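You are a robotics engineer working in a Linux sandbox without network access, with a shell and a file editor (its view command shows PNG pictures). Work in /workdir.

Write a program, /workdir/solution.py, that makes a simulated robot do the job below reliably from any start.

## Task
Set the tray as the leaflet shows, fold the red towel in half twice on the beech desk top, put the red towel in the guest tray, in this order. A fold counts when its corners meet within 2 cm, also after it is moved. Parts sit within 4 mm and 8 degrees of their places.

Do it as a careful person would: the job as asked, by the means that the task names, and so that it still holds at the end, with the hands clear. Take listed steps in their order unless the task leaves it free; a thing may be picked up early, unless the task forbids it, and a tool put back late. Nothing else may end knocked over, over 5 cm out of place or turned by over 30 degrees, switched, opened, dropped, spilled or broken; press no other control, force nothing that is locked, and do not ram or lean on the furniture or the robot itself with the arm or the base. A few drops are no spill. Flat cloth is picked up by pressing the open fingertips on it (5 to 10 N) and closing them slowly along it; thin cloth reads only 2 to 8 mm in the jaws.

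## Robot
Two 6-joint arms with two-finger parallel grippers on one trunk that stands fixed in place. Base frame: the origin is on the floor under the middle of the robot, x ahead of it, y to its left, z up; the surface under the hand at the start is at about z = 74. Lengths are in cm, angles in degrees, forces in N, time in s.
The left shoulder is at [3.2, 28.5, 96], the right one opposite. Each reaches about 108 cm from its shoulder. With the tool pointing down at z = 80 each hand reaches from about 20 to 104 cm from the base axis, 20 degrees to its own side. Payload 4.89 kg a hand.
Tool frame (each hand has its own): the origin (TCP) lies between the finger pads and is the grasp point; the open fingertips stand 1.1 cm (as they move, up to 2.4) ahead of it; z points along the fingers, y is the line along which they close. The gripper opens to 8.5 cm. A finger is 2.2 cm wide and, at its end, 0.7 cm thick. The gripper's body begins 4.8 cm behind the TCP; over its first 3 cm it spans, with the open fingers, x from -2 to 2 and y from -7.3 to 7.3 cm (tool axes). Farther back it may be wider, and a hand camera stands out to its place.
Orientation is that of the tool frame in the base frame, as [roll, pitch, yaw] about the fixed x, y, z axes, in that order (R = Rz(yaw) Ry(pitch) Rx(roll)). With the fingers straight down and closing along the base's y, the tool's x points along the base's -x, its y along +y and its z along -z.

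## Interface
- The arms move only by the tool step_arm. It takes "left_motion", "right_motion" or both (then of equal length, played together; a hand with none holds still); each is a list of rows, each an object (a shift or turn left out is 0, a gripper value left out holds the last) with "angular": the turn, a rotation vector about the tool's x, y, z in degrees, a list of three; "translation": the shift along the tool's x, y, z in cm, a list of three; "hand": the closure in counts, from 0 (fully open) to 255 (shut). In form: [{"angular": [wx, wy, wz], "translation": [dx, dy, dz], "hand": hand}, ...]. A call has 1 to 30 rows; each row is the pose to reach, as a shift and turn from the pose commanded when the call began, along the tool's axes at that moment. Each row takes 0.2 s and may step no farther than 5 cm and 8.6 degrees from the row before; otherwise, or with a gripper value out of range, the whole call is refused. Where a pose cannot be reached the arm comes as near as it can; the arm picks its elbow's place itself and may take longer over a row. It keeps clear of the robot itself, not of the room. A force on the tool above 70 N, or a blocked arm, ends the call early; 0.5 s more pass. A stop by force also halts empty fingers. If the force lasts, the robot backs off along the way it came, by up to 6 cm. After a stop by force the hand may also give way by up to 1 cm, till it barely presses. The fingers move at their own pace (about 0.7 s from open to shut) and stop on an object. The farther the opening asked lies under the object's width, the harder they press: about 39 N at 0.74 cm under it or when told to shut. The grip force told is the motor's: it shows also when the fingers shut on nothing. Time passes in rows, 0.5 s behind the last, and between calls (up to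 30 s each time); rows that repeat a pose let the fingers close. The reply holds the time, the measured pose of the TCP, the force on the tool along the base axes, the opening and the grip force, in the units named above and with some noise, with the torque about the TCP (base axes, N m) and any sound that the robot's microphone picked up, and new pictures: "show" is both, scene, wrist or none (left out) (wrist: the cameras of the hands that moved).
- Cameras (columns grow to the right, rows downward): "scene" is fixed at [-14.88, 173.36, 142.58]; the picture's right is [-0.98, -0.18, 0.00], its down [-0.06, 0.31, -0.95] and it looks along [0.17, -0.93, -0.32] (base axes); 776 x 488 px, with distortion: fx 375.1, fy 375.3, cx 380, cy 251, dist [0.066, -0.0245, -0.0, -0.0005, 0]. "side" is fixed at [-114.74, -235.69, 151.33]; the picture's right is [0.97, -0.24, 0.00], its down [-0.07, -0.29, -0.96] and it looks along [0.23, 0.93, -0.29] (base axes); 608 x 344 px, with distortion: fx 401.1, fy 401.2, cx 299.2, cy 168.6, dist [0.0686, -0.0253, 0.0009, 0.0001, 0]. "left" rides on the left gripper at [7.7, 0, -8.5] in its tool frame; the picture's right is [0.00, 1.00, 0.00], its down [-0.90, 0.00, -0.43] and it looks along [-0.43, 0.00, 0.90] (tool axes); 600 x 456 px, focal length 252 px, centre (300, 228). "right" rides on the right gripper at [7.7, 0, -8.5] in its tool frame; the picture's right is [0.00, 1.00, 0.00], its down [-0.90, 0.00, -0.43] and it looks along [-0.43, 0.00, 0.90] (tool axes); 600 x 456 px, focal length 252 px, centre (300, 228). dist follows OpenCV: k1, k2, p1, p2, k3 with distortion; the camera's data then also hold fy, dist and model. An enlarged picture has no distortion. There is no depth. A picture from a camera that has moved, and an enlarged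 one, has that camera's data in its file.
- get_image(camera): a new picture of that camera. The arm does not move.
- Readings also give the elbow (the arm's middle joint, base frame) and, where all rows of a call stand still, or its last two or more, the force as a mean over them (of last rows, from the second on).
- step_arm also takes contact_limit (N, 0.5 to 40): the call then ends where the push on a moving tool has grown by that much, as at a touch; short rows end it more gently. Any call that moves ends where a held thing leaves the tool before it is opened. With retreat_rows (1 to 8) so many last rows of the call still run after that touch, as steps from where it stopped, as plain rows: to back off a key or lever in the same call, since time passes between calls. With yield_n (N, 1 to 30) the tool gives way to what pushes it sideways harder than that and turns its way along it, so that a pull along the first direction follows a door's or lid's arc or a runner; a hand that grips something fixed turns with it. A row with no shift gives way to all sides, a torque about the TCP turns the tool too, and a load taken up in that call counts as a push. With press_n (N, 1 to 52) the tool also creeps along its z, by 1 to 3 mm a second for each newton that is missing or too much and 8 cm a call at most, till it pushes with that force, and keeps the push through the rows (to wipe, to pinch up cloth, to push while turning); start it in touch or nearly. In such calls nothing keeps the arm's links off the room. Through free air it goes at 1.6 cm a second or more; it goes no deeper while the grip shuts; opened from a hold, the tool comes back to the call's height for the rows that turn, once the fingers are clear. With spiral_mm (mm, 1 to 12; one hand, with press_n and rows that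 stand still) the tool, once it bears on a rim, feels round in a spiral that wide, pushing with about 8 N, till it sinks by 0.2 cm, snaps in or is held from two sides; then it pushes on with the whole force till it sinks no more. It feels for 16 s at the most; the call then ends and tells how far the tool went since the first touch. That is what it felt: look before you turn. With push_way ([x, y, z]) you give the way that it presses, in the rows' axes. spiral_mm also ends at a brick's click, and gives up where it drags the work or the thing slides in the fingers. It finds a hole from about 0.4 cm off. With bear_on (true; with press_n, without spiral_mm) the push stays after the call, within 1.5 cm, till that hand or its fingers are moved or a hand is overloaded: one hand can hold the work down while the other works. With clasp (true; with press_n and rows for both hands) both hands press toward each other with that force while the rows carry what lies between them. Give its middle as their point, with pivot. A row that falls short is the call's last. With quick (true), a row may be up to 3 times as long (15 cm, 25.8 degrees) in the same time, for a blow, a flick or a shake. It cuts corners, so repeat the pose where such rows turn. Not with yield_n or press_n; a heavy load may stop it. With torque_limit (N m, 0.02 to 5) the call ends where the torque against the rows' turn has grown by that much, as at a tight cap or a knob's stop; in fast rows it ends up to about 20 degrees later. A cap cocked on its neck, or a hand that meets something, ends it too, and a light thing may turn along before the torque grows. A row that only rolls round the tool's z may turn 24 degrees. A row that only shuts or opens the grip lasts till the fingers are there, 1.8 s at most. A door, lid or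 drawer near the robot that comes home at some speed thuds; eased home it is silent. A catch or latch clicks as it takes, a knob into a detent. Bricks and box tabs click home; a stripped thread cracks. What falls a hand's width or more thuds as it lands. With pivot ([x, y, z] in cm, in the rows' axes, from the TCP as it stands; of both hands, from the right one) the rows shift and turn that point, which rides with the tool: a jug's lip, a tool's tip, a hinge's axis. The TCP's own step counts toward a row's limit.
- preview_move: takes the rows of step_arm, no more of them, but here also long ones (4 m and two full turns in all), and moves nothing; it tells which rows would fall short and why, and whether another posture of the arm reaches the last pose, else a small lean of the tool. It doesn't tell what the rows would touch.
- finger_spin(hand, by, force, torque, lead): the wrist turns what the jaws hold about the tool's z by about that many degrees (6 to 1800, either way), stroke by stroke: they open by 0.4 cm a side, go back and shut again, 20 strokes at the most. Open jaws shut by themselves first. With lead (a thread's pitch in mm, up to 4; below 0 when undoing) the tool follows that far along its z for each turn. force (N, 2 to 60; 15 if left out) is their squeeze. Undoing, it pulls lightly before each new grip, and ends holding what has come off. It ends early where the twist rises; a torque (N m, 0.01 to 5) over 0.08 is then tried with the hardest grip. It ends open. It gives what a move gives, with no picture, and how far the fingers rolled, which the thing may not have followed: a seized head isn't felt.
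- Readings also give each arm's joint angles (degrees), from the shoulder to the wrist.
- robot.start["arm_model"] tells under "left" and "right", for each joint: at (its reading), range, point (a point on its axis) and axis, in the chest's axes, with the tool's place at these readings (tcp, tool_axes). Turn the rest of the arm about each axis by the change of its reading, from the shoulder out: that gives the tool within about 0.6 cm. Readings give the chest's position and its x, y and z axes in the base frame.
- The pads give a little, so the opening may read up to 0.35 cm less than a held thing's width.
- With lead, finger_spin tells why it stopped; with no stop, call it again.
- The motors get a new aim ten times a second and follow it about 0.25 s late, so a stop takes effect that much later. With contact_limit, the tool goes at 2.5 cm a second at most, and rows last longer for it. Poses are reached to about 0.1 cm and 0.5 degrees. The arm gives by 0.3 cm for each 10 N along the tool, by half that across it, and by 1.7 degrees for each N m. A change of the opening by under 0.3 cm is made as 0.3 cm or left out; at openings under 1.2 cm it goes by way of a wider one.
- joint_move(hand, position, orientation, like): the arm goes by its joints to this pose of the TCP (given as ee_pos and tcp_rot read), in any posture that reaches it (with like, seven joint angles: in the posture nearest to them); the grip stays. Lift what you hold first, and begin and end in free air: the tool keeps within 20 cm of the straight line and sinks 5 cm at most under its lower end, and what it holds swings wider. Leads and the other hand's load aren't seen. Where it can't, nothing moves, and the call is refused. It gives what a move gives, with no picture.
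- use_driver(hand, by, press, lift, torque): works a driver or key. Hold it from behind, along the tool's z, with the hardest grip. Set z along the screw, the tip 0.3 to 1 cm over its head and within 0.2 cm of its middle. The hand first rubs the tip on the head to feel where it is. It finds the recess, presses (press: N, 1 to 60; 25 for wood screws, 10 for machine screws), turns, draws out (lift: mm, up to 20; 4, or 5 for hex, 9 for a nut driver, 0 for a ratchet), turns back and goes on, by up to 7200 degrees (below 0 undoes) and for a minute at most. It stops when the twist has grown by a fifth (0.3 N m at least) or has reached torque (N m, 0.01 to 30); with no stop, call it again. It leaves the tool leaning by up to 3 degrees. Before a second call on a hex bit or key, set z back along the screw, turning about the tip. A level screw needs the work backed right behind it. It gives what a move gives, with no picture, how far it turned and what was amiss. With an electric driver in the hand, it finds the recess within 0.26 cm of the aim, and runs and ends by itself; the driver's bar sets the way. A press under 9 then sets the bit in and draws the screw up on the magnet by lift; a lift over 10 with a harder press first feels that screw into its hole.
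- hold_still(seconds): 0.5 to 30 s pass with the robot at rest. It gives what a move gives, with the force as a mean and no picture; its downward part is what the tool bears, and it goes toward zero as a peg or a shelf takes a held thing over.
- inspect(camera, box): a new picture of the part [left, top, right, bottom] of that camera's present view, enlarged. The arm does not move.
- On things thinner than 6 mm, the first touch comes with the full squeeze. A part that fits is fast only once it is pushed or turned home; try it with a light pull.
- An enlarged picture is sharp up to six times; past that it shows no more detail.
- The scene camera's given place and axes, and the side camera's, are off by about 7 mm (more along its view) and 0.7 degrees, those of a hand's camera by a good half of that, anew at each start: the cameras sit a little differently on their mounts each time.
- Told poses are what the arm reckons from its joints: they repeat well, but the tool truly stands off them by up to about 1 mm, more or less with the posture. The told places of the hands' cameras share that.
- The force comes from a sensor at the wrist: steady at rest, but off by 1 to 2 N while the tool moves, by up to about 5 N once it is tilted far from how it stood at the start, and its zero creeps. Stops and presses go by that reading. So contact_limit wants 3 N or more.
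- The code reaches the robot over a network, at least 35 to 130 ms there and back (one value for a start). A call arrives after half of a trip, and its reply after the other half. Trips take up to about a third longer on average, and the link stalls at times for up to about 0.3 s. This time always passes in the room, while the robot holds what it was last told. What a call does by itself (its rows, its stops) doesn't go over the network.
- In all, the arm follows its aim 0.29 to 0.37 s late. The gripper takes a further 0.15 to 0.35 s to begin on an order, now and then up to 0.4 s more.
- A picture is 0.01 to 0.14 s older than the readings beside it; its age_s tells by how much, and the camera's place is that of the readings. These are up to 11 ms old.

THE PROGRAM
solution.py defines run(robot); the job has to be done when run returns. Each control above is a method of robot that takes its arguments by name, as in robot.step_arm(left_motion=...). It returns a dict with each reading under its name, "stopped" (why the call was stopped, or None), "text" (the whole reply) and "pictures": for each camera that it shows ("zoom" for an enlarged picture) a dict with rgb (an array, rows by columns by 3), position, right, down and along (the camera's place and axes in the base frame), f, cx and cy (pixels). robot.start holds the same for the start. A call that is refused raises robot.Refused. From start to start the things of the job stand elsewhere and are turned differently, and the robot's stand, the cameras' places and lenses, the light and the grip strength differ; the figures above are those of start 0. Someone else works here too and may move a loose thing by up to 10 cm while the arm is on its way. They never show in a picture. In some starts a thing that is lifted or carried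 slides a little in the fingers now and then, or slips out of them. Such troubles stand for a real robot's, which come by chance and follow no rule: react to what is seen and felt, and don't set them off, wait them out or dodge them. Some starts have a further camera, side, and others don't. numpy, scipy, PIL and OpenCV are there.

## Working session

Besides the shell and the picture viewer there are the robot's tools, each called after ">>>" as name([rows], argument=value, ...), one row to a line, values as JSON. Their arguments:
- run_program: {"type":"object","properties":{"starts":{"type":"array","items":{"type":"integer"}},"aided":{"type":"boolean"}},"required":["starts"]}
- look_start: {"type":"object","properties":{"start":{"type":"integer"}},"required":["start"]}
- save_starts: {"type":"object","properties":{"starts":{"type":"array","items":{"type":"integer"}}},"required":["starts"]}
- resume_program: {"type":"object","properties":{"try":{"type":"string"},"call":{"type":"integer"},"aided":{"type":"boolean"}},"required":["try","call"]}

Start 0 reads:
t: 0.0
left_ee_pos: [52.89, 18.52, 104.92]
left_tcp_rot: [-180.0, 0.0, -179.9]
left_force: [0.0, 0.0, 0.0]
left_torque: [0.0, 0.0, 0.0]
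left_opening: 8.53
left_grasp_force: 0.1
left_joint angles: [11.8, 3.5, 0.0, 100.2, 103.7, 90.0, 11.9]
left_elbow: [8.39, 40.8, 138.41]
right_ee_pos: [58.71, -36.16, 106.43]
right_tcp_rot: [-179.9, 0.0, -179.9]
right_force: [0.0, 0.0, 0.0]
right_torque: [0.0, 0.0, 0.0]
right_opening: 8.53
right_grasp_force: 0.2
right_joint angles: [-8.3, 3.9, 0.0, 97.5, 101.4, 90.1, -8.4]
right_elbow: [8.99, -41.71, 138.41]
chest position: [-0.01, -0.02, 96.01]
chest axes: [[1.0, 0.0, 0.0], [0.0, 1.0, 0.0], [0.0, 0.0, 1.0]]
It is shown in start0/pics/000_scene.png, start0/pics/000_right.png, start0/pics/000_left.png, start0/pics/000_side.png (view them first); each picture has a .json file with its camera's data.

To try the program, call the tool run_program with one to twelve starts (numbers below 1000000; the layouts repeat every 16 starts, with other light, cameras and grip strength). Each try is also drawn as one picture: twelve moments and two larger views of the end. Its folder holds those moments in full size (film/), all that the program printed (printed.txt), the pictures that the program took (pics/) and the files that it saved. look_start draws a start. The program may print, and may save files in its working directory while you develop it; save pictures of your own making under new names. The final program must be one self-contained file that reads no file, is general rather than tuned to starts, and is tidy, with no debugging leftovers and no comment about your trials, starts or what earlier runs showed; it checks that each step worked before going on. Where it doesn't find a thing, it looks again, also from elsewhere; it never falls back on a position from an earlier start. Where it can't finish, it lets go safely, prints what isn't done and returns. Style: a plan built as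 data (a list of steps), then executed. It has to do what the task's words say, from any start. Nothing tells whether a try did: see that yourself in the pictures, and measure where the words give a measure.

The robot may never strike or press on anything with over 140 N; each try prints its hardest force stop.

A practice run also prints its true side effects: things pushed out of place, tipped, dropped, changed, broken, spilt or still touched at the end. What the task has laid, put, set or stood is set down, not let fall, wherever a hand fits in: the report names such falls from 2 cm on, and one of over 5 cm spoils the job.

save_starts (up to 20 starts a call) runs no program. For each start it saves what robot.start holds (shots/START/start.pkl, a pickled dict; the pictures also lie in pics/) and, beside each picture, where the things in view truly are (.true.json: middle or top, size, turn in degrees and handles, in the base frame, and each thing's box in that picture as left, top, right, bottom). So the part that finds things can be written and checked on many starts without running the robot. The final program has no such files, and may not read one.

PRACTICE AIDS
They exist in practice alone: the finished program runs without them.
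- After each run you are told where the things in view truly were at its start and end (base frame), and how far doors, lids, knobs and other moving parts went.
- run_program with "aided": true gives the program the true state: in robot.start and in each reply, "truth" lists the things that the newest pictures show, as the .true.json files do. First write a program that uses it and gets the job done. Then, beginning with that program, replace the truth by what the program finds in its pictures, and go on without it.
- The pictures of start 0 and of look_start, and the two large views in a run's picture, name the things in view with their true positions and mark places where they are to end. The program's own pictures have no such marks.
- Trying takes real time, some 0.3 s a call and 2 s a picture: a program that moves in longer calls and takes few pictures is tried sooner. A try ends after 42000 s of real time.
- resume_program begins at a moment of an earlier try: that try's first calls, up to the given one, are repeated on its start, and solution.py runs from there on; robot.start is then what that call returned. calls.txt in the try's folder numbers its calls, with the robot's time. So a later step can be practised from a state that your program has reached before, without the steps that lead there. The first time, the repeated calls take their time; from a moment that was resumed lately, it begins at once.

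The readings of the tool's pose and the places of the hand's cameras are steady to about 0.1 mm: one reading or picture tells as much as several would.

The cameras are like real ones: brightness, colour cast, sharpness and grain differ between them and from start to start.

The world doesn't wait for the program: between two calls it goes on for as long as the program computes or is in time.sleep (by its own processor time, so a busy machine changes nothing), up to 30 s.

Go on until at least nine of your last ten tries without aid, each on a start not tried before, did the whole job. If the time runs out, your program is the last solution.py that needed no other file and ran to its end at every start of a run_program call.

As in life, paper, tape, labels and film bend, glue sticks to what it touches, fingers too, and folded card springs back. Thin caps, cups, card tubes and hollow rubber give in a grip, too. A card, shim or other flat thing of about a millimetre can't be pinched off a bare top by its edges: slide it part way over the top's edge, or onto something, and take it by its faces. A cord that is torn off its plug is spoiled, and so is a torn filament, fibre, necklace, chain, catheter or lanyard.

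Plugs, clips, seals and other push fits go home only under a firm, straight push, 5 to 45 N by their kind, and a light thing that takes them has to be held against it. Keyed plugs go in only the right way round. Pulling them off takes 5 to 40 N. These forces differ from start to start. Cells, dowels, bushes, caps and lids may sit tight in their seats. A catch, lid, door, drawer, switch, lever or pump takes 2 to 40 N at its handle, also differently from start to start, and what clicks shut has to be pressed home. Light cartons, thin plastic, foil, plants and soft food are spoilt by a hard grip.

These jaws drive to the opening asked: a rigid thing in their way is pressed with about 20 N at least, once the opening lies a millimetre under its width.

```bash
cd /workdir && ls -laR . | head -50 && cat start0/pics/*.json; nproc; free -g; python3 -V; pip list 2>/dev/null
```

```text
.:
total 16
drwxr-xr-x  4 agent agent 4096 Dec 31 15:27 .
drwxr-xr-x 22 root  root  4096 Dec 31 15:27 ..
drwxr-xr-x  2 agent agent 4096 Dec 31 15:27 pics
drwxr-xr-x  3 agent agent 4096 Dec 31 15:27 start0

./pics:
total 8
drwxr-xr-x 2 agent agent 4096 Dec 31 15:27 .
drwxr-xr-x 4 agent agent 4096 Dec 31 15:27 ..

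./start0:
total 12
drwxr-xr-x 3 agent agent 4096 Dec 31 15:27 .
drwxr-xr-x 4 agent agent 4096 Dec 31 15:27 ..
drwxr-xr-x 2 agent agent 4096 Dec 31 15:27 pics

./start0/pics:
total 1448
drwxr-xr-x 2 agent agent   4096 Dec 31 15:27 .
drwxr-xr-x 3 agent agent   4096 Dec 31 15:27 ..
-rw-r--r-- 1 agent agent    194 Jan  1  1970 000_left.json
-rw-r--r-- 1 agent agent 322867 Jan  1  1970 000_left.png
-rw-r--r-- 1 agent agent    196 Jan  1  1970 000_right.json
-rw-r--r-- 1 agent agent 366000 Jan  1  1970 000_right.png
-rw-r--r-- 1 agent agent    274 Jan  1  1970 000_scene.json
-rw-r--r-- 1 agent agent 490059 Jan  1  1970 000_scene.png
-rw-r--r-- 1 agent agent    277 Jan  1  1970 000_side.json
-rw-r--r-- 1 agent agent 272634 Jan  1  1970 000_side.png
{"position": [45.2, 18.44, 113.37], "right": [-0.0015, 1.0, -0.0009], "down": [0.9021, 0.0018, 0.4317], "along": [0.4317, -0.0003, -0.9021], "f": 251.9, "cx": 300.0, "cy": 228.0, "age_s": 0.029}{"position": [51.06, -36.19, 114.82], "right": [-0.0017, 1.0, -0.0024], "down": [0.9021, 0.0025, 0.4315], "along": [0.4315, -0.0014, -0.9021], "f": 251.9, "cx": 300.0, "cy": 228.0, "age_s": 0.035}{"position": [-14.88, 173.36, 142.58], "right": [-0.9838, -0.1791, 0.0], "down": [-0.057, 0.3134, -0.9479], "along": [0.1698, -0.9326, -0.3185], "f": 375.1, "cx": 380.0, "cy": 251.0, "fy": 375.3, "dist": [0.066, -0.0245, -0.0, -0.0005, 0], "model": "radial", "age_s": 0.056}{"position": [-114.74, -235.69, 151.33], "right": [0.9697, -0.2443, 0.0], "down": [-0.0721, -0.2861, -0.9555], "along": [0.2334, 0.9265, -0.295], "f": 401.1, "cx": 299.2, "cy": 168.6, "fy": 401.2, "dist": [0.0686, -0.0253, 0.0009, 0.0001, 0], "model": "radial", "age_s": 0.098}2
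               total        used        free      shared  buff/cache   available
Mem:               3           0           3           0           0           3
Swap:              0           0           0
Python 3.13.15
```

View /workdir/start0/pics/000_scene.png

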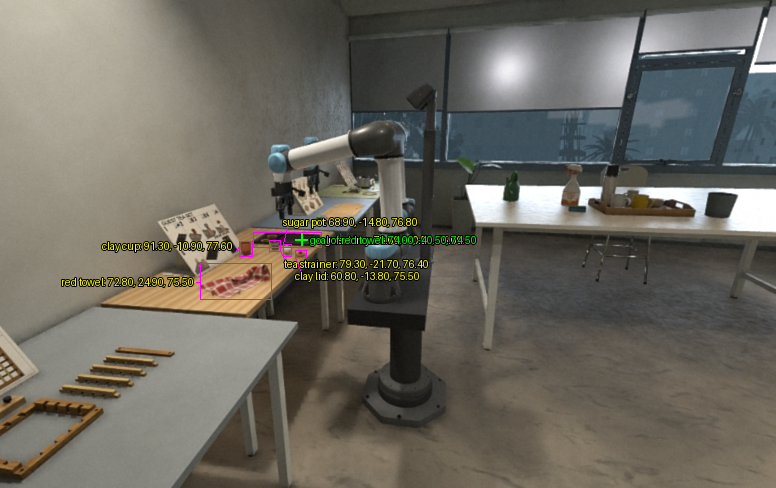

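View /workdir/start0/pics/000_right.png

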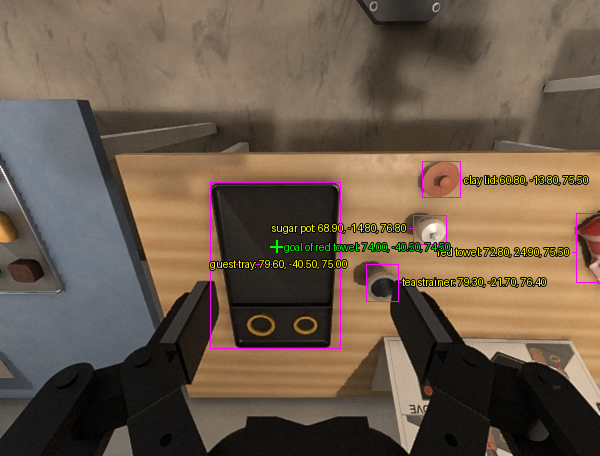

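View /workdir/start0/pics/000_left.png

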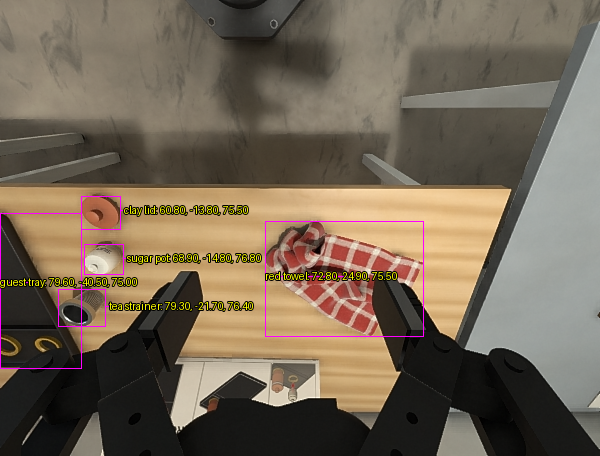

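View /workdir/start0/pics/000_side.png

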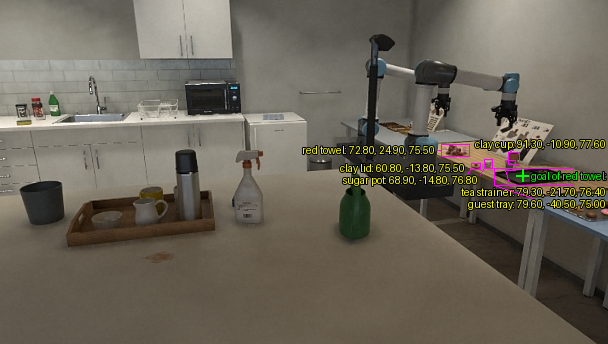

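>>> save_starts(starts=[0,1,2,3,4,5,6,7,8,9,10,11,12,13,14,15])

```text
shots/0: start.pkl, pics/000_scene.true.json, pics/000_right.true.json, pics/000_left.true.json, pics/000_side.true.json
shots/1: start.pkl, pics/000_scene.true.json, pics/000_right.true.json, pics/000_left.true.json, pics/000_side.true.json
shots/2: start.pkl, pics/000_scene.true.json, pics/000_right.true.json, pics/000_left.true.json, pics/000_side.true.json
shots/3: start.pkl, pics/000_scene.true.json, pics/000_right.true.json, pics/000_left.true.json, pics/000_side.true.json
shots/4: start.pkl, pics/000_scene.true.json, pics/000_right.true.json, pics/000_left.true.json, pics/000_side.true.json
shots/5: start.pkl, pics/000_scene.true.json, pics/000_right.true.json, pics/000_left.true.json, pics/000_side.true.json
shots/6: start.pkl, pics/000_scene.true.json, pics/000_right.true.json, pics/000_left.true.json, pics/000_side.true.json
shots/7: start.pkl, pics/000_scene.true.json, pics/000_right.true.json, pics/000_left.true.json, pics/000_side.true.json
shots/8: start.pkl, pics/000_scene.true.json, pics/000_right.true.json, pics/000_left.true.json, pics/000_side.true.json
shots/9: start.pkl, pics/000_scene.true.json, pics/000_right.true.json, pics/000_left.true.json, pics/000_side.true.json
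shots/10: start.pkl, pics/000_scene.true.json, pics/000_right.true.json, pics/000_left.true.json, pics/000_side.true.json
shots/11: start.pkl, pics/000_scene.true.json, pics/000_right.true.json, pics/000_left.true.json, pics/000_side.true.json
shots/12: start.pkl, pics/000_scene.true.json, pics/000_right.true.json, pics/000_left.true.json, pics/000_side.true.json
shots/13: start.pkl, pics/000_scene.true.json, pics/000_right.true.json, pics/000_left.true.json, pics/000_side.true.json
shots/14: start.pkl, pics/000_scene.true.json, pics/000_right.true.json, pics/000_left.true.json, pics/000_side.true.json
shots/15: start.pkl, pics/000_scene.true.json, pics/000_right.true.json, pics/000_left.true.json, pics/000_side.true.json
```

```bash
cd /workdir && python3 -c "
import numpy, scipy, cv2, PIL
print(numpy.__version__, scipy.__version__, cv2.__version__, PIL.__version__)
import pkgutil
print([m.name for m in pkgutil.iter_modules() if 'site' in str(m.module_finder)])
"; which gcc g++ cc clang
```

```text
2.3.5 1.16.1 4.12.0 12.3.0
['OpenGL', 'PIL', 'absl', 'etils', 'fsspec', 'glfw', 'importlib_resources', 'mujoco', 'numpy', 'scipy', 'typing_extensions', 'zipp']which: no gcc in (/usr/local/sbin:/usr/local/bin:/usr/sbin:/usr/bin:/sbin:/bin)
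which: no g++ in (/usr/local/sbin:/usr/local/bin:/usr/sbin:/usr/bin:/sbin:/bin)
which: no cc in (/usr/local/sbin:/usr/local/bin:/usr/sbin:/usr/bin:/sbin:/bin)
which: no clang in (/usr/local/sbin:/usr/local/bin:/usr/sbin:/usr/bin:/sbin:/bin)
```

```bash
cd /workdir && ls shots/0 shots/0/pics && cat shots/0/pics/000_right.true.json; echo; cat shots/0/pics/000_scene.true.json; echo; python3 -c "
import pickle
s=pickle.load(open('shots/0/start.pkl','rb'))
for k,v in s.items():
    if k=='pictures':
        for c,p in v.items(): print(c,{a:(b if a!='rgb' else b.shape) for a,b in p.items()})
    else: print(k,repr(v))
"
```

```text
shots/0:
pics
start.pkl

shots/0/pics:
000_left.json
000_left.png
000_left.true.json
000_right.json
000_right.png
000_right.true.json
000_scene.json
000_scene.png
000_scene.true.json
000_side.json
000_side.png
000_side.true.json
{"time_s": 0.0, "things": [{"name": "clay cup", "centre": [91.3, -10.9, 77.6], "size": [5.8, 5.8, 7.2], "yaw": -79.0, "tilt": 0, "foot_top_z": [74.0, 81.2]}, {"name": "tea strainer", "centre": [79.3, -21.7, 76.4], "size": [5.8, 5.8, 4.9], "yaw": -9.0, "tilt": 0, "foot_top_z": [74.0, 78.9], "box": [366, 264, 398, 301]}, {"name": "clay lid", "centre": [60.8, -13.8, 75.5], "size": [5.8, 5.8, 3.0], "yaw": -113.0, "tilt": 0, "foot_top_z": [74.0, 77.0], "box": [422, 161, 460, 197]}, {"name": "sugar pot", "centre": [68.9, -14.8, 76.8], "size": [4.4, 4.4, 5.6], "yaw": -89.0, "tilt": 0, "foot_top_z": [74.0, 79.6], "box": [413, 215, 446, 244]}, {"name": "red towel", "centre": [72.8, 24.9, 75.5], "corners": [[70.5, 12.8, 74.3], [89.0, 34.1, 74.1], [71.0, 42.4, 74.1], [62.6, 21.3, 74.1]], "top_z": 81.7, "own_corners": [[66.2, 23.9, 74.1], [69.5, 15.1, 74.1], [86.0, 35.8, 74.1], [71.0, 42.4, 74.1]], "lies_open": 0.42, "box": [576, 213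, 600, 282]}, {"name": "beech desk top", "top": [87.8, -6.0, 74.0], "size": [119.0, 61.0], "yaw": -90.0}, {"name": "guest tray", "top": [74.0, -40.5, 74.5], "size": [19.8, 24.4], "yaw": -90.0}, {"name": "guest tray", "centre": [79.6, -40.5, 75.0], "size": [21.0, 37.0, 2.0], "yaw": -90.0, "tilt": 0, "foot_top_z": [74.0, 76.0], "box": [210, 182, 340, 348]}]}
{"time_s": 0.0, "things": [{"name": "clay cup", "centre": [91.3, -10.9, 77.6], "size": [5.8, 5.8, 7.2], "yaw": -79.0, "tilt": 0, "foot_top_z": [74.0, 81.2], "box": [239, 241, 252, 256]}, {"name": "tea strainer", "centre": [79.3, -21.7, 76.4], "size": [5.8, 5.8, 4.9], "yaw": -9.0, "tilt": 0, "foot_top_z": [74.0, 78.9], "box": [269, 240, 280, 251]}, {"name": "clay lid", "centre": [60.8, -13.8, 75.5], "size": [5.8, 5.8, 3.0], "yaw": -113.0, "tilt": 0, "foot_top_z": [74.0, 77.0], "box": [295, 250, 306, 257]}, {"name": "sugar pot", "centre": [68.9, -14.8, 76.8], "size": [4.4, 4.4, 5.6], "yaw": -89.0, "tilt": 0, "foot_top_z": [74.0, 79.6], "box": [283, 244, 291, 256]}, {"name": "red towel", "centre": [72.8, 24.9, 75.5], "corners": [[70.5, 12.8, 74.3], [89.0, 34.1, 74.1], [71.0, 42.4, 74.1], [62.6, 21.3, 74.1]], "top_z": 81.7, "own_corners": [[66.2, 23.9, 74.1], [69.5, 15.1, 74.1], [86.0, 35.8, 74.1], [71.0, 42.4, 74.1]], "lies_open": 0.42, "box": [200, 263, 271, 299]}, {"name": "beech desk top", "top": [87.8, -6.0, 74.0], "size": [119.0, 61.0], "yaw": -90.0}, {"name": "guest tray", "top": [74.0, -40.5, 74.5], "size": [19.8, 24.4], "yaw": -90.0}, {"name": "guest tray", "centre": [79.6, -40.5, 75.0], "size": [21.0, 37.0, 2.0], "yaw": -90.0, "tilt": 0, "foot_top_z": [74.0, 76.0], "box": [253, 232, 321, 247]}]}
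stopped None
text 't: 0.0\nleft_ee_pos: [52.89, 18.52, 104.92]\nleft_tcp_rot: [-180.0, 0.0, -179.9]\nleft_force: [0.0, 0.0, 0.0]\nleft_torque: [0.0, 0.0, 0.0]\nleft_opening: 8.53\nleft_grasp_force: 0.1\nleft_joint angles: [11.8, 3.5, 0.0, 100.2, 103.7, 90.0, 11.9]\nleft_elbow: [8.39, 40.8, 138.41]\nright_ee_pos: [58.71, -36.16, 106.43]\nright_tcp_rot: [-179.9, 0.0, -179.9]\nright_force: [0.0, 0.0, 0.0]\nright_torque: [0.0, 0.0, 0.0]\nright_opening: 8.53\nright_grasp_force: 0.2\nright_joint angles: [-8.3, 3.9, 0.0, 97.5, 101.4, 90.1, -8.4]\nright_elbow: [8.99, -41.71, 138.41]\nchest position: [-0.01, -0.02, 96.01]\nchest axes: [[1.0, 0.0, 0.0], [0.0, 1.0, 0.0], [0.0, 0.0, 1.0]]'
t 0.0
left_ee_pos [52.89, 18.52, 104.92]
left_tcp_rot [-180.0, 0.0, -179.9]
left_force [0.0, 0.0, 0.0]
left_torque [0.0, 0.0, 0.0]
left_opening 8.53
left_grasp_force 0.1
left_joint angles [11.8, 3.5, 0.0, 100.2, 103.7, 90.0, 11.9]
left_elbow [8.39, 40.8, 138.41]
right_ee_pos [58.71, -36.16, 106.43]
right_tcp_rot [-179.9, 0.0, -179.9]
right_force [0.0, 0.0, 0.0]
right_torque [0.0, 0.0, 0.0]
right_opening 8.53
right_grasp_force 0.2
right_joint angles [-8.3, 3.9, 0.0, 97.5, 101.4, 90.1, -8.4]
right_elbow [8.99, -41.71, 138.41]
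chest position [-0.01, -0.02, 96.01]
chest axes [[1.0, 0.0, 0.0], [0.0, 1.0, 0.0], [0.0, 0.0, 1.0]]
scene {'position': array([-14.88, 173.36, 142.58]), 'right': array([-0.9838, -0.1791,  0.    ]), 'down': array([-0.057 ,  0.3134, -0.9479]), 'along': array([ 0.1698, -0.9326, -0.3185]), 'f': 375.1, 'cx': 380.0, 'cy': 251.0, 'fy': 375.3, 'dist': array([ 0.066 , -0.0245, -0.    , -0.0005,  0.    ]), 'model': 'radial', 'age_s': 0.056, 'rgb': (488, 776, 3)}
right {'position': array([ 51.06, -36.19, 114.82]), 'right': array([-0.0017,  1.    , -0.0024]), 'down': array([0.9021, 0.0025, 0.4315]), 'along': array([ 0.4315, -0.0014, -0.9021]), 'f': 251.9, 'cx': 300.0, 'cy': 228.0, 'age_s': 0.035, 'rgb': (456, 600, 3)}
left {'position': array([ 45.2 ,  18.44, 113.37]), 'right': array([-1.5e-03,  1.0e+00, -9.0e-04]), 'down': array([0.9021, 0.0018, 0.4317]), 'along': array([ 4.317e-01, -3.000e-04, -9.021e-01]), 'f': 251.9, 'cx': 300.0, 'cy': 228.0, 'age_s': 0.029, 'rgb': (456, 600, 3)}
side {'position': array([-114.74, -235.69,  151.33]), 'right': array([ 0.9697, -0.2443,  0.    ]), 'down': array([-0.0721, -0.2861, -0.9555]), 'along': array([ 0.2334,  0.9265, -0.295 ]), 'f': 401.1, 'cx': 299.2, 'cy': 168.6, 'fy': 401.2, 'dist': array([ 0.0686, -0.0253,  0.0009,  0.0001,  0.    ]), 'model': 'radial', 'age_s': 0.098, 'rgb': (344, 608, 3)}
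arm_model {'left': {'at': [11.8, 3.54, 0.0, 100.15, 103.69, 90.03, 11.87], 'range': [[-170.0, 170.0], [-95.0, 112.0], [0.0, 0.0], [2.0, 164.0], [-66.0, 273.0], [-170.0, 170.0], [-175.0, 175.0]], 'point': [[6.0, 42.0, 0.0], [3.18, 28.49, 0.0], [3.18, 28.49, 0.0], [8.43, 40.78, 42.42], [45.71, 32.99, 33.14], [43.11, 20.56, 33.14], [52.9, 18.52, 23.14]], 'axis': [[0.0, 0.0, -1.0], [0.2045, 0.9789, 0.0], [0.0, 0.0, 0.0], [0.2045, 0.9789, 0.0], [-0.2045, -0.9789, 0.0], [0.9789, -0.2045, 0.0], [-0.0001, -0.0005, 1.0]], 'slides': [False, False, False, False, False, False, False], 'tcp': [52.9, 18.52, 8.93], 'tool_axes': [[-1.0, -0.0012, -0.0001], [-0.0012, 1.0, 0.0005], [0.0001, 0.0005, -1.0]]}, 'right': {'at': [-8.28, 3.91, 0.0, 97.55, 101.44, 90.05, -8.36], 'range': [[-170.0, 170.0], [-95.0, 112.0], [0.0, 0.0], [2.0, 164.0], [-66.0, 273.0], [-170.0, 170.0], [-175.0, 175.0]], 'point': [[6.0, -42.0, 0.0], [7.99, -28.34, 0.0], [7.99, -28.34, 0.0], [8.97, -41.72, 42.4], [46.99, -47.26, 34.62], [48.81, -34.69, 34.62], [58.71, -36.14, 24.62]], 'axis': [[0.0, 0.0, 1.0], [0.144, 0.9896, 0.0], [0.0, 0.0, 0.0], [0.144, 0.9896, 0.0], [-0.144, -0.9896, 0.0], [-0.9896, 0.144, 0.0002], [-0.0004, -0.0009, -1.0]], 'slides': [False, False, False, False, False, False, False], 'tcp': [58.7, -36.15, 10.41], 'tool_axes': [[-1.0, -0.0014, 0.0004], [-0.0014, 1.0, -0.0009], [-0.0004, -0.0009, -1.0]]}}
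```

```bash
cd /workdir && cat > truths.py <<'E'
import json,pickle,sys,glob
for s in map(int,sys.argv[1:]):
    st=pickle.load(open(f'shots/{s}/start.pkl','rb'))
    print('---',s,st['left_ee_pos'],st['right_ee_pos'],list(st['pictures']), st['chest position'], st['pictures']['scene']['position'], st['pictures']['left']['f'], st['pictures']['left']['rgb'].shape)
    seen={}
    for f in glob.glob(f'shots/{s}/pics/*.true.json'):
        for t in json.load(open(f))['things']:
            t.pop('box',None); seen[(t['name'],'top' in t)]=t
    for k,t in seen.items():
        print('  ',t['name'],{a:b for a,b in t.items() if a not in('name','tilt','foot_top_z','corners')})
E
python3 truths.py 0 1 2 3 4 5 6 7 8 9 10 11 12 13 14 15
```

```text
--- 0 [52.89, 18.52, 104.92] [58.71, -36.16, 106.43] ['scene', 'right', 'left', 'side'] [-0.01, -0.02, 96.01] [-14.88 173.36 142.58] 251.9 (456, 600, 3)
   clay cup {'centre': [91.3, -10.9, 77.6], 'size': [5.8, 5.8, 7.2], 'yaw': -79.0}
   tea strainer {'centre': [79.3, -21.7, 76.4], 'size': [5.8, 5.8, 4.9], 'yaw': -9.0}
   clay lid {'centre': [60.8, -13.8, 75.5], 'size': [5.8, 5.8, 3.0], 'yaw': -113.0}
   sugar pot {'centre': [68.9, -14.8, 76.8], 'size': [4.4, 4.4, 5.6], 'yaw': -89.0}
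   red towel {'centre': [72.8, 24.9, 75.5], 'top_z': 81.7, 'own_corners': [[66.2, 23.9, 74.1], [69.5, 15.1, 74.1], [86.0, 35.8, 74.1], [71.0, 42.4, 74.1]], 'lies_open': 0.42}
   beech desk top {'top': [87.8, -6.0, 74.0], 'size': [119.0, 61.0], 'yaw': -90.0}
   guest tray {'top': [74.0, -40.5, 74.5], 'size': [19.8, 24.4], 'yaw': -90.0}
   guest tray {'centre': [79.6, -40.5, 75.0], 'size': [21.0, 37.0, 2.0], 'yaw': -90.0}
--- 1 [58.3, 17.63, 99.65] [63.42, -39.36, 102.68] ['scene', 'right', 'left', 'side'] [0.0, 0.01, 96.01] [  92.09 -140.57  220.89] 251.9 (456, 600, 3)
   clay cup {'centre': [71.5, -27.1, 77.6], 'size': [5.8, 5.8, 7.2], 'yaw': 155.0}
   tea strainer {'centre': [82.7, -26.6, 76.4], 'size': [5.8, 5.8, 4.9], 'yaw': -173.0}
   clay lid {'centre': [64.7, -17.9, 75.5], 'size': [5.8, 5.8, 3.0], 'yaw': 22.0}
   sugar pot {'centre': [87.7, -17.8, 76.8], 'size': [4.4, 4.4, 5.6], 'yaw': -62.0}
   red towel {'centre': [80.9, 11.9, 75.8], 'top_z': 80.5, 'own_corners': [[72.4, 11.2, 75.2], [78.4, 2.6, 74.1], [93.9, 21.8, 74.1], [77.5, 28.7, 74.1]], 'lies_open': 0.42}
   beech desk top {'top': [87.8, -11.0, 74.0], 'size': [119.0, 61.0], 'yaw': -90.0}
   guest tray {'top': [74.0, -45.5, 74.5], 'size': [19.8, 24.4], 'yaw': -90.0}
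   guest tray {'centre': [79.6, -45.5, 75.0], 'size': [21.0, 37.0, 2.0], 'yaw': -90.0}
--- 2 [53.06, 17.92, 104.78] [65.44, -29.11, 103.45] ['scene', 'right', 'left', 'side'] [0.01, -0.03, 95.99] [-32.01 173.46 232.82] 251.9 (456, 600, 3)
   clay cup {'centre': [92.0, -15.7, 77.6], 'size': [5.8, 5.8, 7.2], 'yaw': 84.0}
   tea strainer {'centre': [73.7, -0.6, 76.4], 'size': [5.8, 5.8, 4.9], 'yaw': 70.0}
   clay lid {'centre': [74.0, -18.0, 75.5], 'size': [5.8, 5.8, 3.0], 'yaw': 50.0}
   sugar pot {'centre': [88.1, -7.7, 76.8], 'size': [4.4, 4.4, 5.6], 'yaw': 123.0}
   red towel {'centre': [75.7, 28.5, 75.7], 'top_z': 79.9, 'own_corners': [[67.7, 24.5, 74.1], [75.7, 18.7, 74.1], [79.2, 41.4, 74.1], [66.3, 33.5, 74.1]], 'lies_open': 0.32}
   beech desk top {'top': [87.8, -1.0, 74.0], 'size': [119.0, 61.0], 'yaw': -90.0}
   guest tray {'top': [74.0, -35.5, 74.5], 'size': [19.8, 24.4], 'yaw': -90.0}
   guest tray {'centre': [79.6, -35.5, 75.0], 'size': [21.0, 37.0, 2.0], 'yaw': -90.0}
--- 3 [61.46, 21.85, 107.57] [68.3, -42.51, 99.53] ['scene', 'right', 'left', 'side'] [-0.03, 0.01, 96.01] [-116.44 -238.46  140.86] 251.9 (456, 600, 3)
   clay cup {'centre': [82.2, -17.9, 77.6], 'size': [5.8, 5.8, 7.2], 'yaw': -1.0}
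   tea strainer {'centre': [72.3, -5.4, 76.4], 'size': [5.8, 5.8, 4.9], 'yaw': -6.0}
   clay lid {'centre': [65.8, -24.4, 75.5], 'size': [5.8, 5.8, 3.0], 'yaw': 88.0}
   sugar pot {'centre': [87.5, -24.8, 76.8], 'size': [4.4, 4.4, 5.6], 'yaw': 178.0}
   red towel {'centre': [78.1, 27.8, 75.8], 'top_z': 80.9, 'own_corners': [[70.7, 29.1, 74.1], [73.6, 19.3, 74.1], [90.2, 36.5, 74.1], [80.0, 42.7, 74.2]], 'lies_open': 0.33}
   beech desk top {'top': [87.8, -6.0, 74.0], 'size': [119.0, 61.0], 'yaw': -90.0}
   guest tray {'top': [74.0, -40.5, 74.5], 'size': [19.8, 24.4], 'yaw': -90.0}
   guest tray {'centre': [79.6, -40.5, 75.0], 'size': [21.0, 37.0, 2.0], 'yaw': -90.0}
--- 4 [53.58, 16.48, 106.15] [52.87, -35.61, 101.81] ['scene', 'right', 'left', 'side'] [0.01, -0.0, 96.01] [ 50.01 124.86 211.97] 251.9 (456, 600, 3)
   clay cup {'centre': [89.7, -16.5, 77.6], 'size': [5.8, 5.8, 7.2], 'yaw': 9.0}
   tea strainer {'centre': [76.1, -21.7, 76.4], 'size': [5.8, 5.8, 4.9], 'yaw': -131.0}
   clay lid {'centre': [64.5, -9.7, 75.5], 'size': [5.8, 5.8, 3.0], 'yaw': 168.0}
   sugar pot {'centre': [78.2, -13.1, 76.8], 'size': [4.4, 4.4, 5.6], 'yaw': -149.0}
   red towel {'centre': [78.2, 17.2, 75.7], 'top_z': 80.3, 'own_corners': [[71.7, 15.4, 74.1], [76.5, 7.5, 74.1], [88.8, 26.4, 74.1], [73.6, 33.5, 74.1]], 'lies_open': 0.36}
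   beech desk top {'top': [87.8, -6.0, 74.0], 'size': [119.0, 61.0], 'yaw': -90.0}
   guest tray {'top': [74.0, -40.5, 74.5], 'size': [19.8, 24.4], 'yaw': -90.0}
   guest tray {'centre': [79.6, -40.5, 75.0], 'size': [21.0, 37.0, 2.0], 'yaw': -90.0}
--- 5 [63.74, 19.48, 103.44] [64.03, -36.3, 100.29] ['scene', 'right', 'left', 'side'] [0.01, -0.02, 96.0] [  97.42 -147.92  203.97] 251.9 (456, 600, 3)
   clay cup {'centre': [84.5, -23.9, 77.6], 'size': [5.8, 5.8, 7.2], 'yaw': -34.0}
   tea strainer {'centre': [74.6, -9.5, 76.4], 'size': [5.8, 5.8, 4.9], 'yaw': -85.0}
   clay lid {'centre': [71.9, -18.8, 75.5], 'size': [5.8, 5.8, 3.0], 'yaw': 94.0}
   sugar pot {'centre': [83.0, -13.6, 76.8], 'size': [4.4, 4.4, 5.6], 'yaw': 22.0}
   red towel {'centre': [81.9, 25.1, 75.9], 'top_z': 82.5, 'own_corners': [[73.5, 22.8, 74.1], [80.5, 15.5, 74.1], [90.8, 37.2, 74.1], [75.0, 34.7, 75.5]], 'lies_open': 0.31}
   beech desk top {'top': [87.8, -6.0, 74.0], 'size': [119.0, 61.0], 'yaw': -90.0}
   guest tray {'top': [74.0, -40.5, 74.5], 'size': [19.8, 24.4], 'yaw': -90.0}
   guest tray {'centre': [79.6, -40.5, 75.0], 'size': [21.0, 37.0, 2.0], 'yaw': -90.0}
--- 6 [53.04, 18.13, 103.06] [66.28, -42.08, 106.89] ['scene', 'right', 'left', 'side'] [0.0, -0.01, 95.99] [ 82.67 104.98 216.01] 251.9 (456, 600, 3)
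   clay cup {'centre': [89.5, -15.3, 77.6], 'size': [5.8, 5.8, 7.2], 'yaw': 175.0}
   tea strainer {'centre': [89.2, -4.9, 76.4], 'size': [5.8, 5.8, 4.9], 'yaw': 32.0}
   clay lid {'centre': [69.2, -18.0, 75.5], 'size': [5.8, 5.8, 3.0], 'yaw': -125.0}
   sugar pot {'centre': [79.1, -23.5, 76.8], 'size': [4.4, 4.4, 5.6], 'yaw': -153.0}
   red towel {'centre': [81.5, 23.8, 75.7], 'top_z': 80.0, 'own_corners': [[74.1, 16.4, 74.1], [84.9, 15.6, 74.1], [86.3, 40.3, 74.1], [69.9, 29.3, 74.1]], 'lies_open': 0.37}
   beech desk top {'top': [92.8, -6.0, 74.0], 'size': [119.0, 61.0], 'yaw': -90.0}
   guest tray {'top': [79.0, -40.5, 74.5], 'size': [19.8, 24.4], 'yaw': -90.0}
   guest tray {'centre': [84.6, -40.5, 75.0], 'size': [21.0, 37.0, 2.0], 'yaw': -90.0}
--- 7 [69.01, 30.67, 106.24] [61.92, -29.65, 97.56] ['scene', 'right', 'left', 'side'] [-0.01, 0.01, 96.01] [ 101.24 -175.42  226.01] 251.9 (456, 600, 3)
   clay cup {'centre': [77.9, -9.0, 77.6], 'size': [5.8, 5.8, 7.2], 'yaw': 172.0}
   tea strainer {'centre': [74.5, 1.7, 76.4], 'size': [5.8, 5.8, 4.9], 'yaw': -169.0}
   clay lid {'centre': [67.6, -20.4, 75.5], 'size': [5.8, 5.8, 3.0], 'yaw': 95.0}
   sugar pot {'centre': [86.2, -10.3, 76.8], 'size': [4.4, 4.4, 5.6], 'yaw': 37.0}
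   red towel {'centre': [77.7, 31.7, 75.9], 'top_z': 82.1, 'own_corners': [[68.5, 29.3, 74.4], [75.3, 21.2, 74.1], [89.0, 43.5, 74.1], [72.0, 47.5, 74.1]], 'lies_open': 0.37}
   beech desk top {'top': [87.8, -1.0, 74.0], 'size': [119.0, 61.0], 'yaw': -90.0}
   guest tray {'top': [74.0, -35.5, 74.5], 'size': [19.8, 24.4], 'yaw': -90.0}
   guest tray {'centre': [79.6, -35.5, 75.0], 'size': [21.0, 37.0, 2.0], 'yaw': -90.0}
--- 8 [67.34, 26.62, 98.42] [56.12, -31.64, 105.81] ['scene', 'right', 'left', 'side'] [-0.01, 0.01, 96.0] [ -40.07 -225.58  210.81] 251.9 (456, 600, 3)
   clay cup {'centre': [91.0, -14.1, 77.6], 'size': [5.8, 5.8, 7.2], 'yaw': 165.0}
   tea strainer {'centre': [88.6, -4.5, 76.4], 'size': [5.8, 5.8, 4.9], 'yaw': 30.0}
   clay lid {'centre': [71.3, -16.0, 75.5], 'size': [5.8, 5.8, 3.0], 'yaw': 136.0}
   sugar pot {'centre': [73.3, 2.0, 76.8], 'size': [4.4, 4.4, 5.6], 'yaw': 103.0}
   red towel {'centre': [74.4, 28.1, 75.7], 'top_z': 81.4, 'own_corners': [[67.5, 28.3, 74.1], [70.7, 19.8, 74.1], [87.4, 37.3, 74.1], [75.8, 44.7, 74.1]], 'lies_open': 0.36}
   beech desk top {'top': [87.8, -1.0, 74.0], 'size': [119.0, 61.0], 'yaw': -90.0}
   guest tray {'top': [74.0, -35.5, 74.5], 'size': [19.8, 24.4], 'yaw': -90.0}
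   guest tray {'centre': [79.6, -35.5, 75.0], 'size': [21.0, 37.0, 2.0], 'yaw': -90.0}
--- 9 [58.46, 17.09, 103.84] [51.19, -22.81, 105.65] ['scene', 'right', 'left', 'side'] [-0.02, 0.01, 95.98] [-123.74 -189.34  229.89] 251.9 (456, 600, 3)
   clay cup {'centre': [91.6, -14.2, 77.6], 'size': [5.8, 5.8, 7.2], 'yaw': 56.0}
   tea strainer {'centre': [82.6, -15.1, 76.4], 'size': [5.8, 5.8, 4.9], 'yaw': -84.0}
   clay lid {'centre': [78.0, -4.6, 75.5], 'size': [5.8, 5.8, 3.0], 'yaw': -129.0}
   sugar pot {'centre': [77.2, -24.0, 76.8], 'size': [4.4, 4.4, 5.6], 'yaw': -35.0}
   red towel {'centre': [81.0, 28.8, 75.7], 'top_z': 80.0, 'own_corners': [[74.4, 28.1, 74.1], [77.7, 18.9, 74.1], [90.4, 40.5, 74.1], [75.4, 32.6, 74.9]], 'lies_open': 0.3}
   beech desk top {'top': [87.8, -6.0, 74.0], 'size': [119.0, 61.0], 'yaw': -90.0}
   guest tray {'top': [74.0, -40.5, 74.5], 'size': [19.8, 24.4], 'yaw': -90.0}
--- 10 [57.05, 20.21, 98.74] [58.19, -37.39, 104.88] ['scene', 'right', 'left', 'side'] [0.01, -0.0, 96.01] [ 58.47 112.69 220.85] 251.9 (456, 600, 3)
   clay cup {'centre': [79.5, -14.2, 77.6], 'size': [5.8, 5.8, 7.2], 'yaw': -123.0}
   tea strainer {'centre': [90.8, -11.9, 76.4], 'size': [5.8, 5.8, 4.9], 'yaw': -154.0}
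   clay lid {'centre': [67.1, -9.8, 75.5], 'size': [5.8, 5.8, 3.0], 'yaw': 21.0}
   sugar pot {'centre': [75.7, -23.7, 76.8], 'size': [4.4, 4.4, 5.6], 'yaw': 76.0}
   red towel {'centre': [81.2, 21.5, 75.9], 'top_z': 81.1, 'own_corners': [[73.9, 20.5, 74.2], [78.0, 11.7, 74.1], [95.3, 33.2, 74.1], [76.6, 25.1, 74.6]], 'lies_open': 0.32}
   beech desk top {'top': [87.8, -6.0, 74.0], 'size': [119.0, 61.0], 'yaw': -90.0}
   guest tray {'top': [74.0, -40.5, 74.5], 'size': [19.8, 24.4], 'yaw': -90.0}
   guest tray {'centre': [79.6, -40.5, 75.0], 'size': [21.0, 37.0, 2.0], 'yaw': -90.0}
--- 11 [53.28, 17.42, 108.14] [51.19, -22.85, 101.06] ['scene', 'right', 'left', 'side'] [-0.02, 0.0, 96.01] [-30.37 177.77 139.91] 251.9 (456, 600, 3)
   clay cup {'centre': [89.7, -11.2, 77.6], 'size': [5.8, 5.8, 7.2], 'yaw': -20.0}
   tea strainer {'centre': [78.2, -8.1, 76.4], 'size': [5.8, 5.8, 4.9], 'yaw': -60.0}
   clay lid {'centre': [66.5, -16.9, 75.5], 'size': [5.8, 5.8, 3.0], 'yaw': -71.0}
   sugar pot {'centre': [65.6, -7.8, 76.8], 'size': [4.4, 4.4, 5.6], 'yaw': 142.0}
   red towel {'centre': [77.0, 30.9, 75.8], 'top_z': 80.0, 'own_corners': [[67.4, 29.2, 74.1], [77.1, 22.4, 74.1], [82.1, 42.1, 74.1], [67.9, 35.4, 75.8]], 'lies_open': 0.29}
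   beech desk top {'top': [87.8, -1.0, 74.0], 'size': [119.0, 61.0], 'yaw': -90.0}
   guest tray {'top': [74.0, -35.5, 74.5], 'size': [19.8, 24.4], 'yaw': -90.0}
   guest tray {'centre': [79.6, -35.5, 75.0], 'size': [21.0, 37.0, 2.0], 'yaw': -90.0}
--- 12 [62.85, 20.76, 105.05] [53.4, -32.16, 101.7] ['scene', 'right', 'left', 'side'] [-0.01, -0.0, 96.0] [-15.87 177.33 219.98] 251.9 (456, 600, 3)
   clay cup {'centre': [82.0, -17.0, 77.6], 'size': [5.8, 5.8, 7.2], 'yaw': -37.0}
   tea strainer {'centre': [90.6, -7.4, 76.4], 'size': [5.8, 5.8, 4.9], 'yaw': -94.0}
   clay lid {'centre': [72.0, -10.8, 75.5], 'size': [5.8, 5.8, 3.0], 'yaw': 74.0}
   sugar pot {'centre': [64.0, -23.5, 76.8], 'size': [4.4, 4.4, 5.6], 'yaw': -155.0}
   red towel {'centre': [78.2, 21.3, 76.1], 'top_z': 80.3, 'own_corners': [[72.0, 18.8, 74.1], [78.0, 11.3, 74.1], [82.8, 35.0, 74.1], [69.2, 23.8, 74.1]], 'lies_open': 0.29}
   beech desk top {'top': [87.8, -6.0, 74.0], 'size': [119.0, 61.0], 'yaw': -90.0}
   guest tray {'top': [74.0, -40.5, 74.5], 'size': [19.8, 24.4], 'yaw': -90.0}
   guest tray {'centre': [79.6, -40.5, 75.0], 'size': [21.0, 37.0, 2.0], 'yaw': -90.0}
--- 13 [64.97, 25.28, 97.41] [67.55, -36.63, 107.69] ['scene', 'right', 'left', 'side'] [0.0, 0.0, 96.01] [ -73.98 -254.26  231.96] 251.9 (456, 600, 3)
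   clay cup {'centre': [84.1, -1.3, 77.6], 'size': [5.8, 5.8, 7.2], 'yaw': 124.0}
   tea strainer {'centre': [72.6, 2.6, 76.4], 'size': [5.8, 5.8, 4.9], 'yaw': -61.0}
   clay lid {'centre': [72.5, -18.4, 75.5], 'size': [5.8, 5.8, 3.0], 'yaw': 6.0}
   sugar pot {'centre': [83.2, -11.5, 76.8], 'size': [4.4, 4.4, 5.6], 'yaw': 102.0}
   red towel {'centre': [77.0, 26.1, 75.9], 'top_z': 79.9, 'own_corners': [[69.7, 25.3, 74.3], [73.7, 16.1, 74.1], [89.7, 36.4, 74.1], [72.5, 31.1, 74.7]], 'lies_open': 0.31}
   beech desk top {'top': [87.8, -1.0, 74.0], 'size': [119.0, 61.0], 'yaw': -90.0}
   guest tray {'top': [74.0, -35.5, 74.5], 'size': [19.8, 24.4], 'yaw': -90.0}
   guest tray {'centre': [79.6, -35.5, 75.0], 'size': [21.0, 37.0, 2.0], 'yaw': -90.0}
--- 14 [63.64, 19.08, 102.56] [66.39, -38.98, 106.64] ['scene', 'right', 'left', 'side'] [0.01, 0.02, 96.02] [  86.14 -150.86  211.17] 251.9 (456, 600, 3)
   clay cup {'centre': [64.3, -3.0, 77.6], 'size': [5.8, 5.8, 7.2], 'yaw': -98.0}
   tea strainer {'centre': [69.6, -14.8, 76.4], 'size': [5.8, 5.8, 4.9], 'yaw': -72.0}
   clay lid {'centre': [80.1, -14.7, 75.5], 'size': [5.8, 5.8, 3.0], 'yaw': 71.0}
   sugar pot {'centre': [91.7, -22.9, 76.8], 'size': [4.4, 4.4, 5.6], 'yaw': 68.0}
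   red towel {'centre': [79.4, 18.7, 76.2], 'top_z': 81.5, 'own_corners': [[73.5, 21.7, 74.1], [75.7, 12.5, 74.1], [92.3, 24.3, 74.1], [73.7, 23.8, 74.1]], 'lies_open': 0.26}
   beech desk top {'top': [87.8, -6.0, 74.0], 'size': [119.0, 61.0], 'yaw': -90.0}
   guest tray {'top': [74.0, -40.5, 74.5], 'size': [19.8, 24.4], 'yaw': -90.0}
   guest tray {'centre': [79.6, -40.5, 75.0], 'size': [21.0, 37.0, 2.0], 'yaw': -90.0}
--- 15 [72.33, 31.86, 99.7] [60.21, -26.44, 100.44] ['scene', 'right', 'left', 'side'] [0.0, -0.02, 96.01] [ 102.26 -174.09  225.11] 251.9 (456, 600, 3)
   clay cup {'centre': [91.0, -3.0, 77.6], 'size': [5.8, 5.8, 7.2], 'yaw': -171.0}
   tea strainer {'centre': [77.9, -11.0, 76.4], 'size': [5.8, 5.8, 4.9], 'yaw': -62.0}
   clay lid {'centre': [81.6, 0.2, 75.5], 'size': [5.8, 5.8, 3.0], 'yaw': 166.0}
   sugar pot {'centre': [86.2, -14.9, 76.8], 'size': [4.4, 4.4, 5.6], 'yaw': 110.0}
   red towel {'centre': [87.2, 31.9, 75.6], 'top_z': 80.8, 'own_corners': [[81.0, 31.4, 74.8], [84.6, 22.3, 74.1], [100.3, 44.0, 74.1], [87.1, 48.8, 74.1]], 'lies_open': 0.37}
   beech desk top {'top': [92.8, 4.0, 74.0], 'size': [119.0, 61.0], 'yaw': -90.0}
   guest tray {'top': [79.0, -30.5, 74.5], 'size': [19.8, 24.4], 'yaw': -90.0}
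   guest tray {'centre': [84.6, -30.5, 75.0], 'size': [21.0, 37.0, 2.0], 'yaw': -90.0}
```

```bash
cd /workdir && mkdir -p view && cat > mont.py <<'E'
import sys,cv2,numpy as np
def mont(files,out,cols=3,scale=1.0,labels=None):
    ims=[cv2.imread(f) if isinstance(f,str) else f for f in files]
    h=max(i.shape[0] for i in ims); w=max(i.shape[1] for i in ims)
    rows=(len(ims)+cols-1)//cols
    M=np.zeros((rows*h,cols*w,3),np.uint8)
    for k,i in enumerate(ims):
        i=i.copy()
        lab=labels[k] if labels else (files[k][-28:] if isinstance(files[k],str) else '')
        cv2.putText(i,lab,(4,16),0,0.5,(0,255,255),1)
        M[k//cols*h:k//cols*h+i.shape[0],k%cols*w:k%cols*w+i.shape[1]]=i
    if scale!=1: M=cv2.resize(M,None,fx=scale,fy=scale,interpolation=cv2.INTER_AREA if scale<1 else cv2.INTER_CUBIC)
    cv2.imwrite(out,M)
if __name__=='__main__':
    mont(sys.argv[4:],sys.argv[1],int(sys.argv[2]),float(sys.argv[3]))
E
python3 mont.py view/a.png 4 0.8 $(for s in 1 2 3 4 5 6; do echo shots/$s/pics/000_right.png shots/$s/pics/000_left.png; done)
```

```text
(no output)
```

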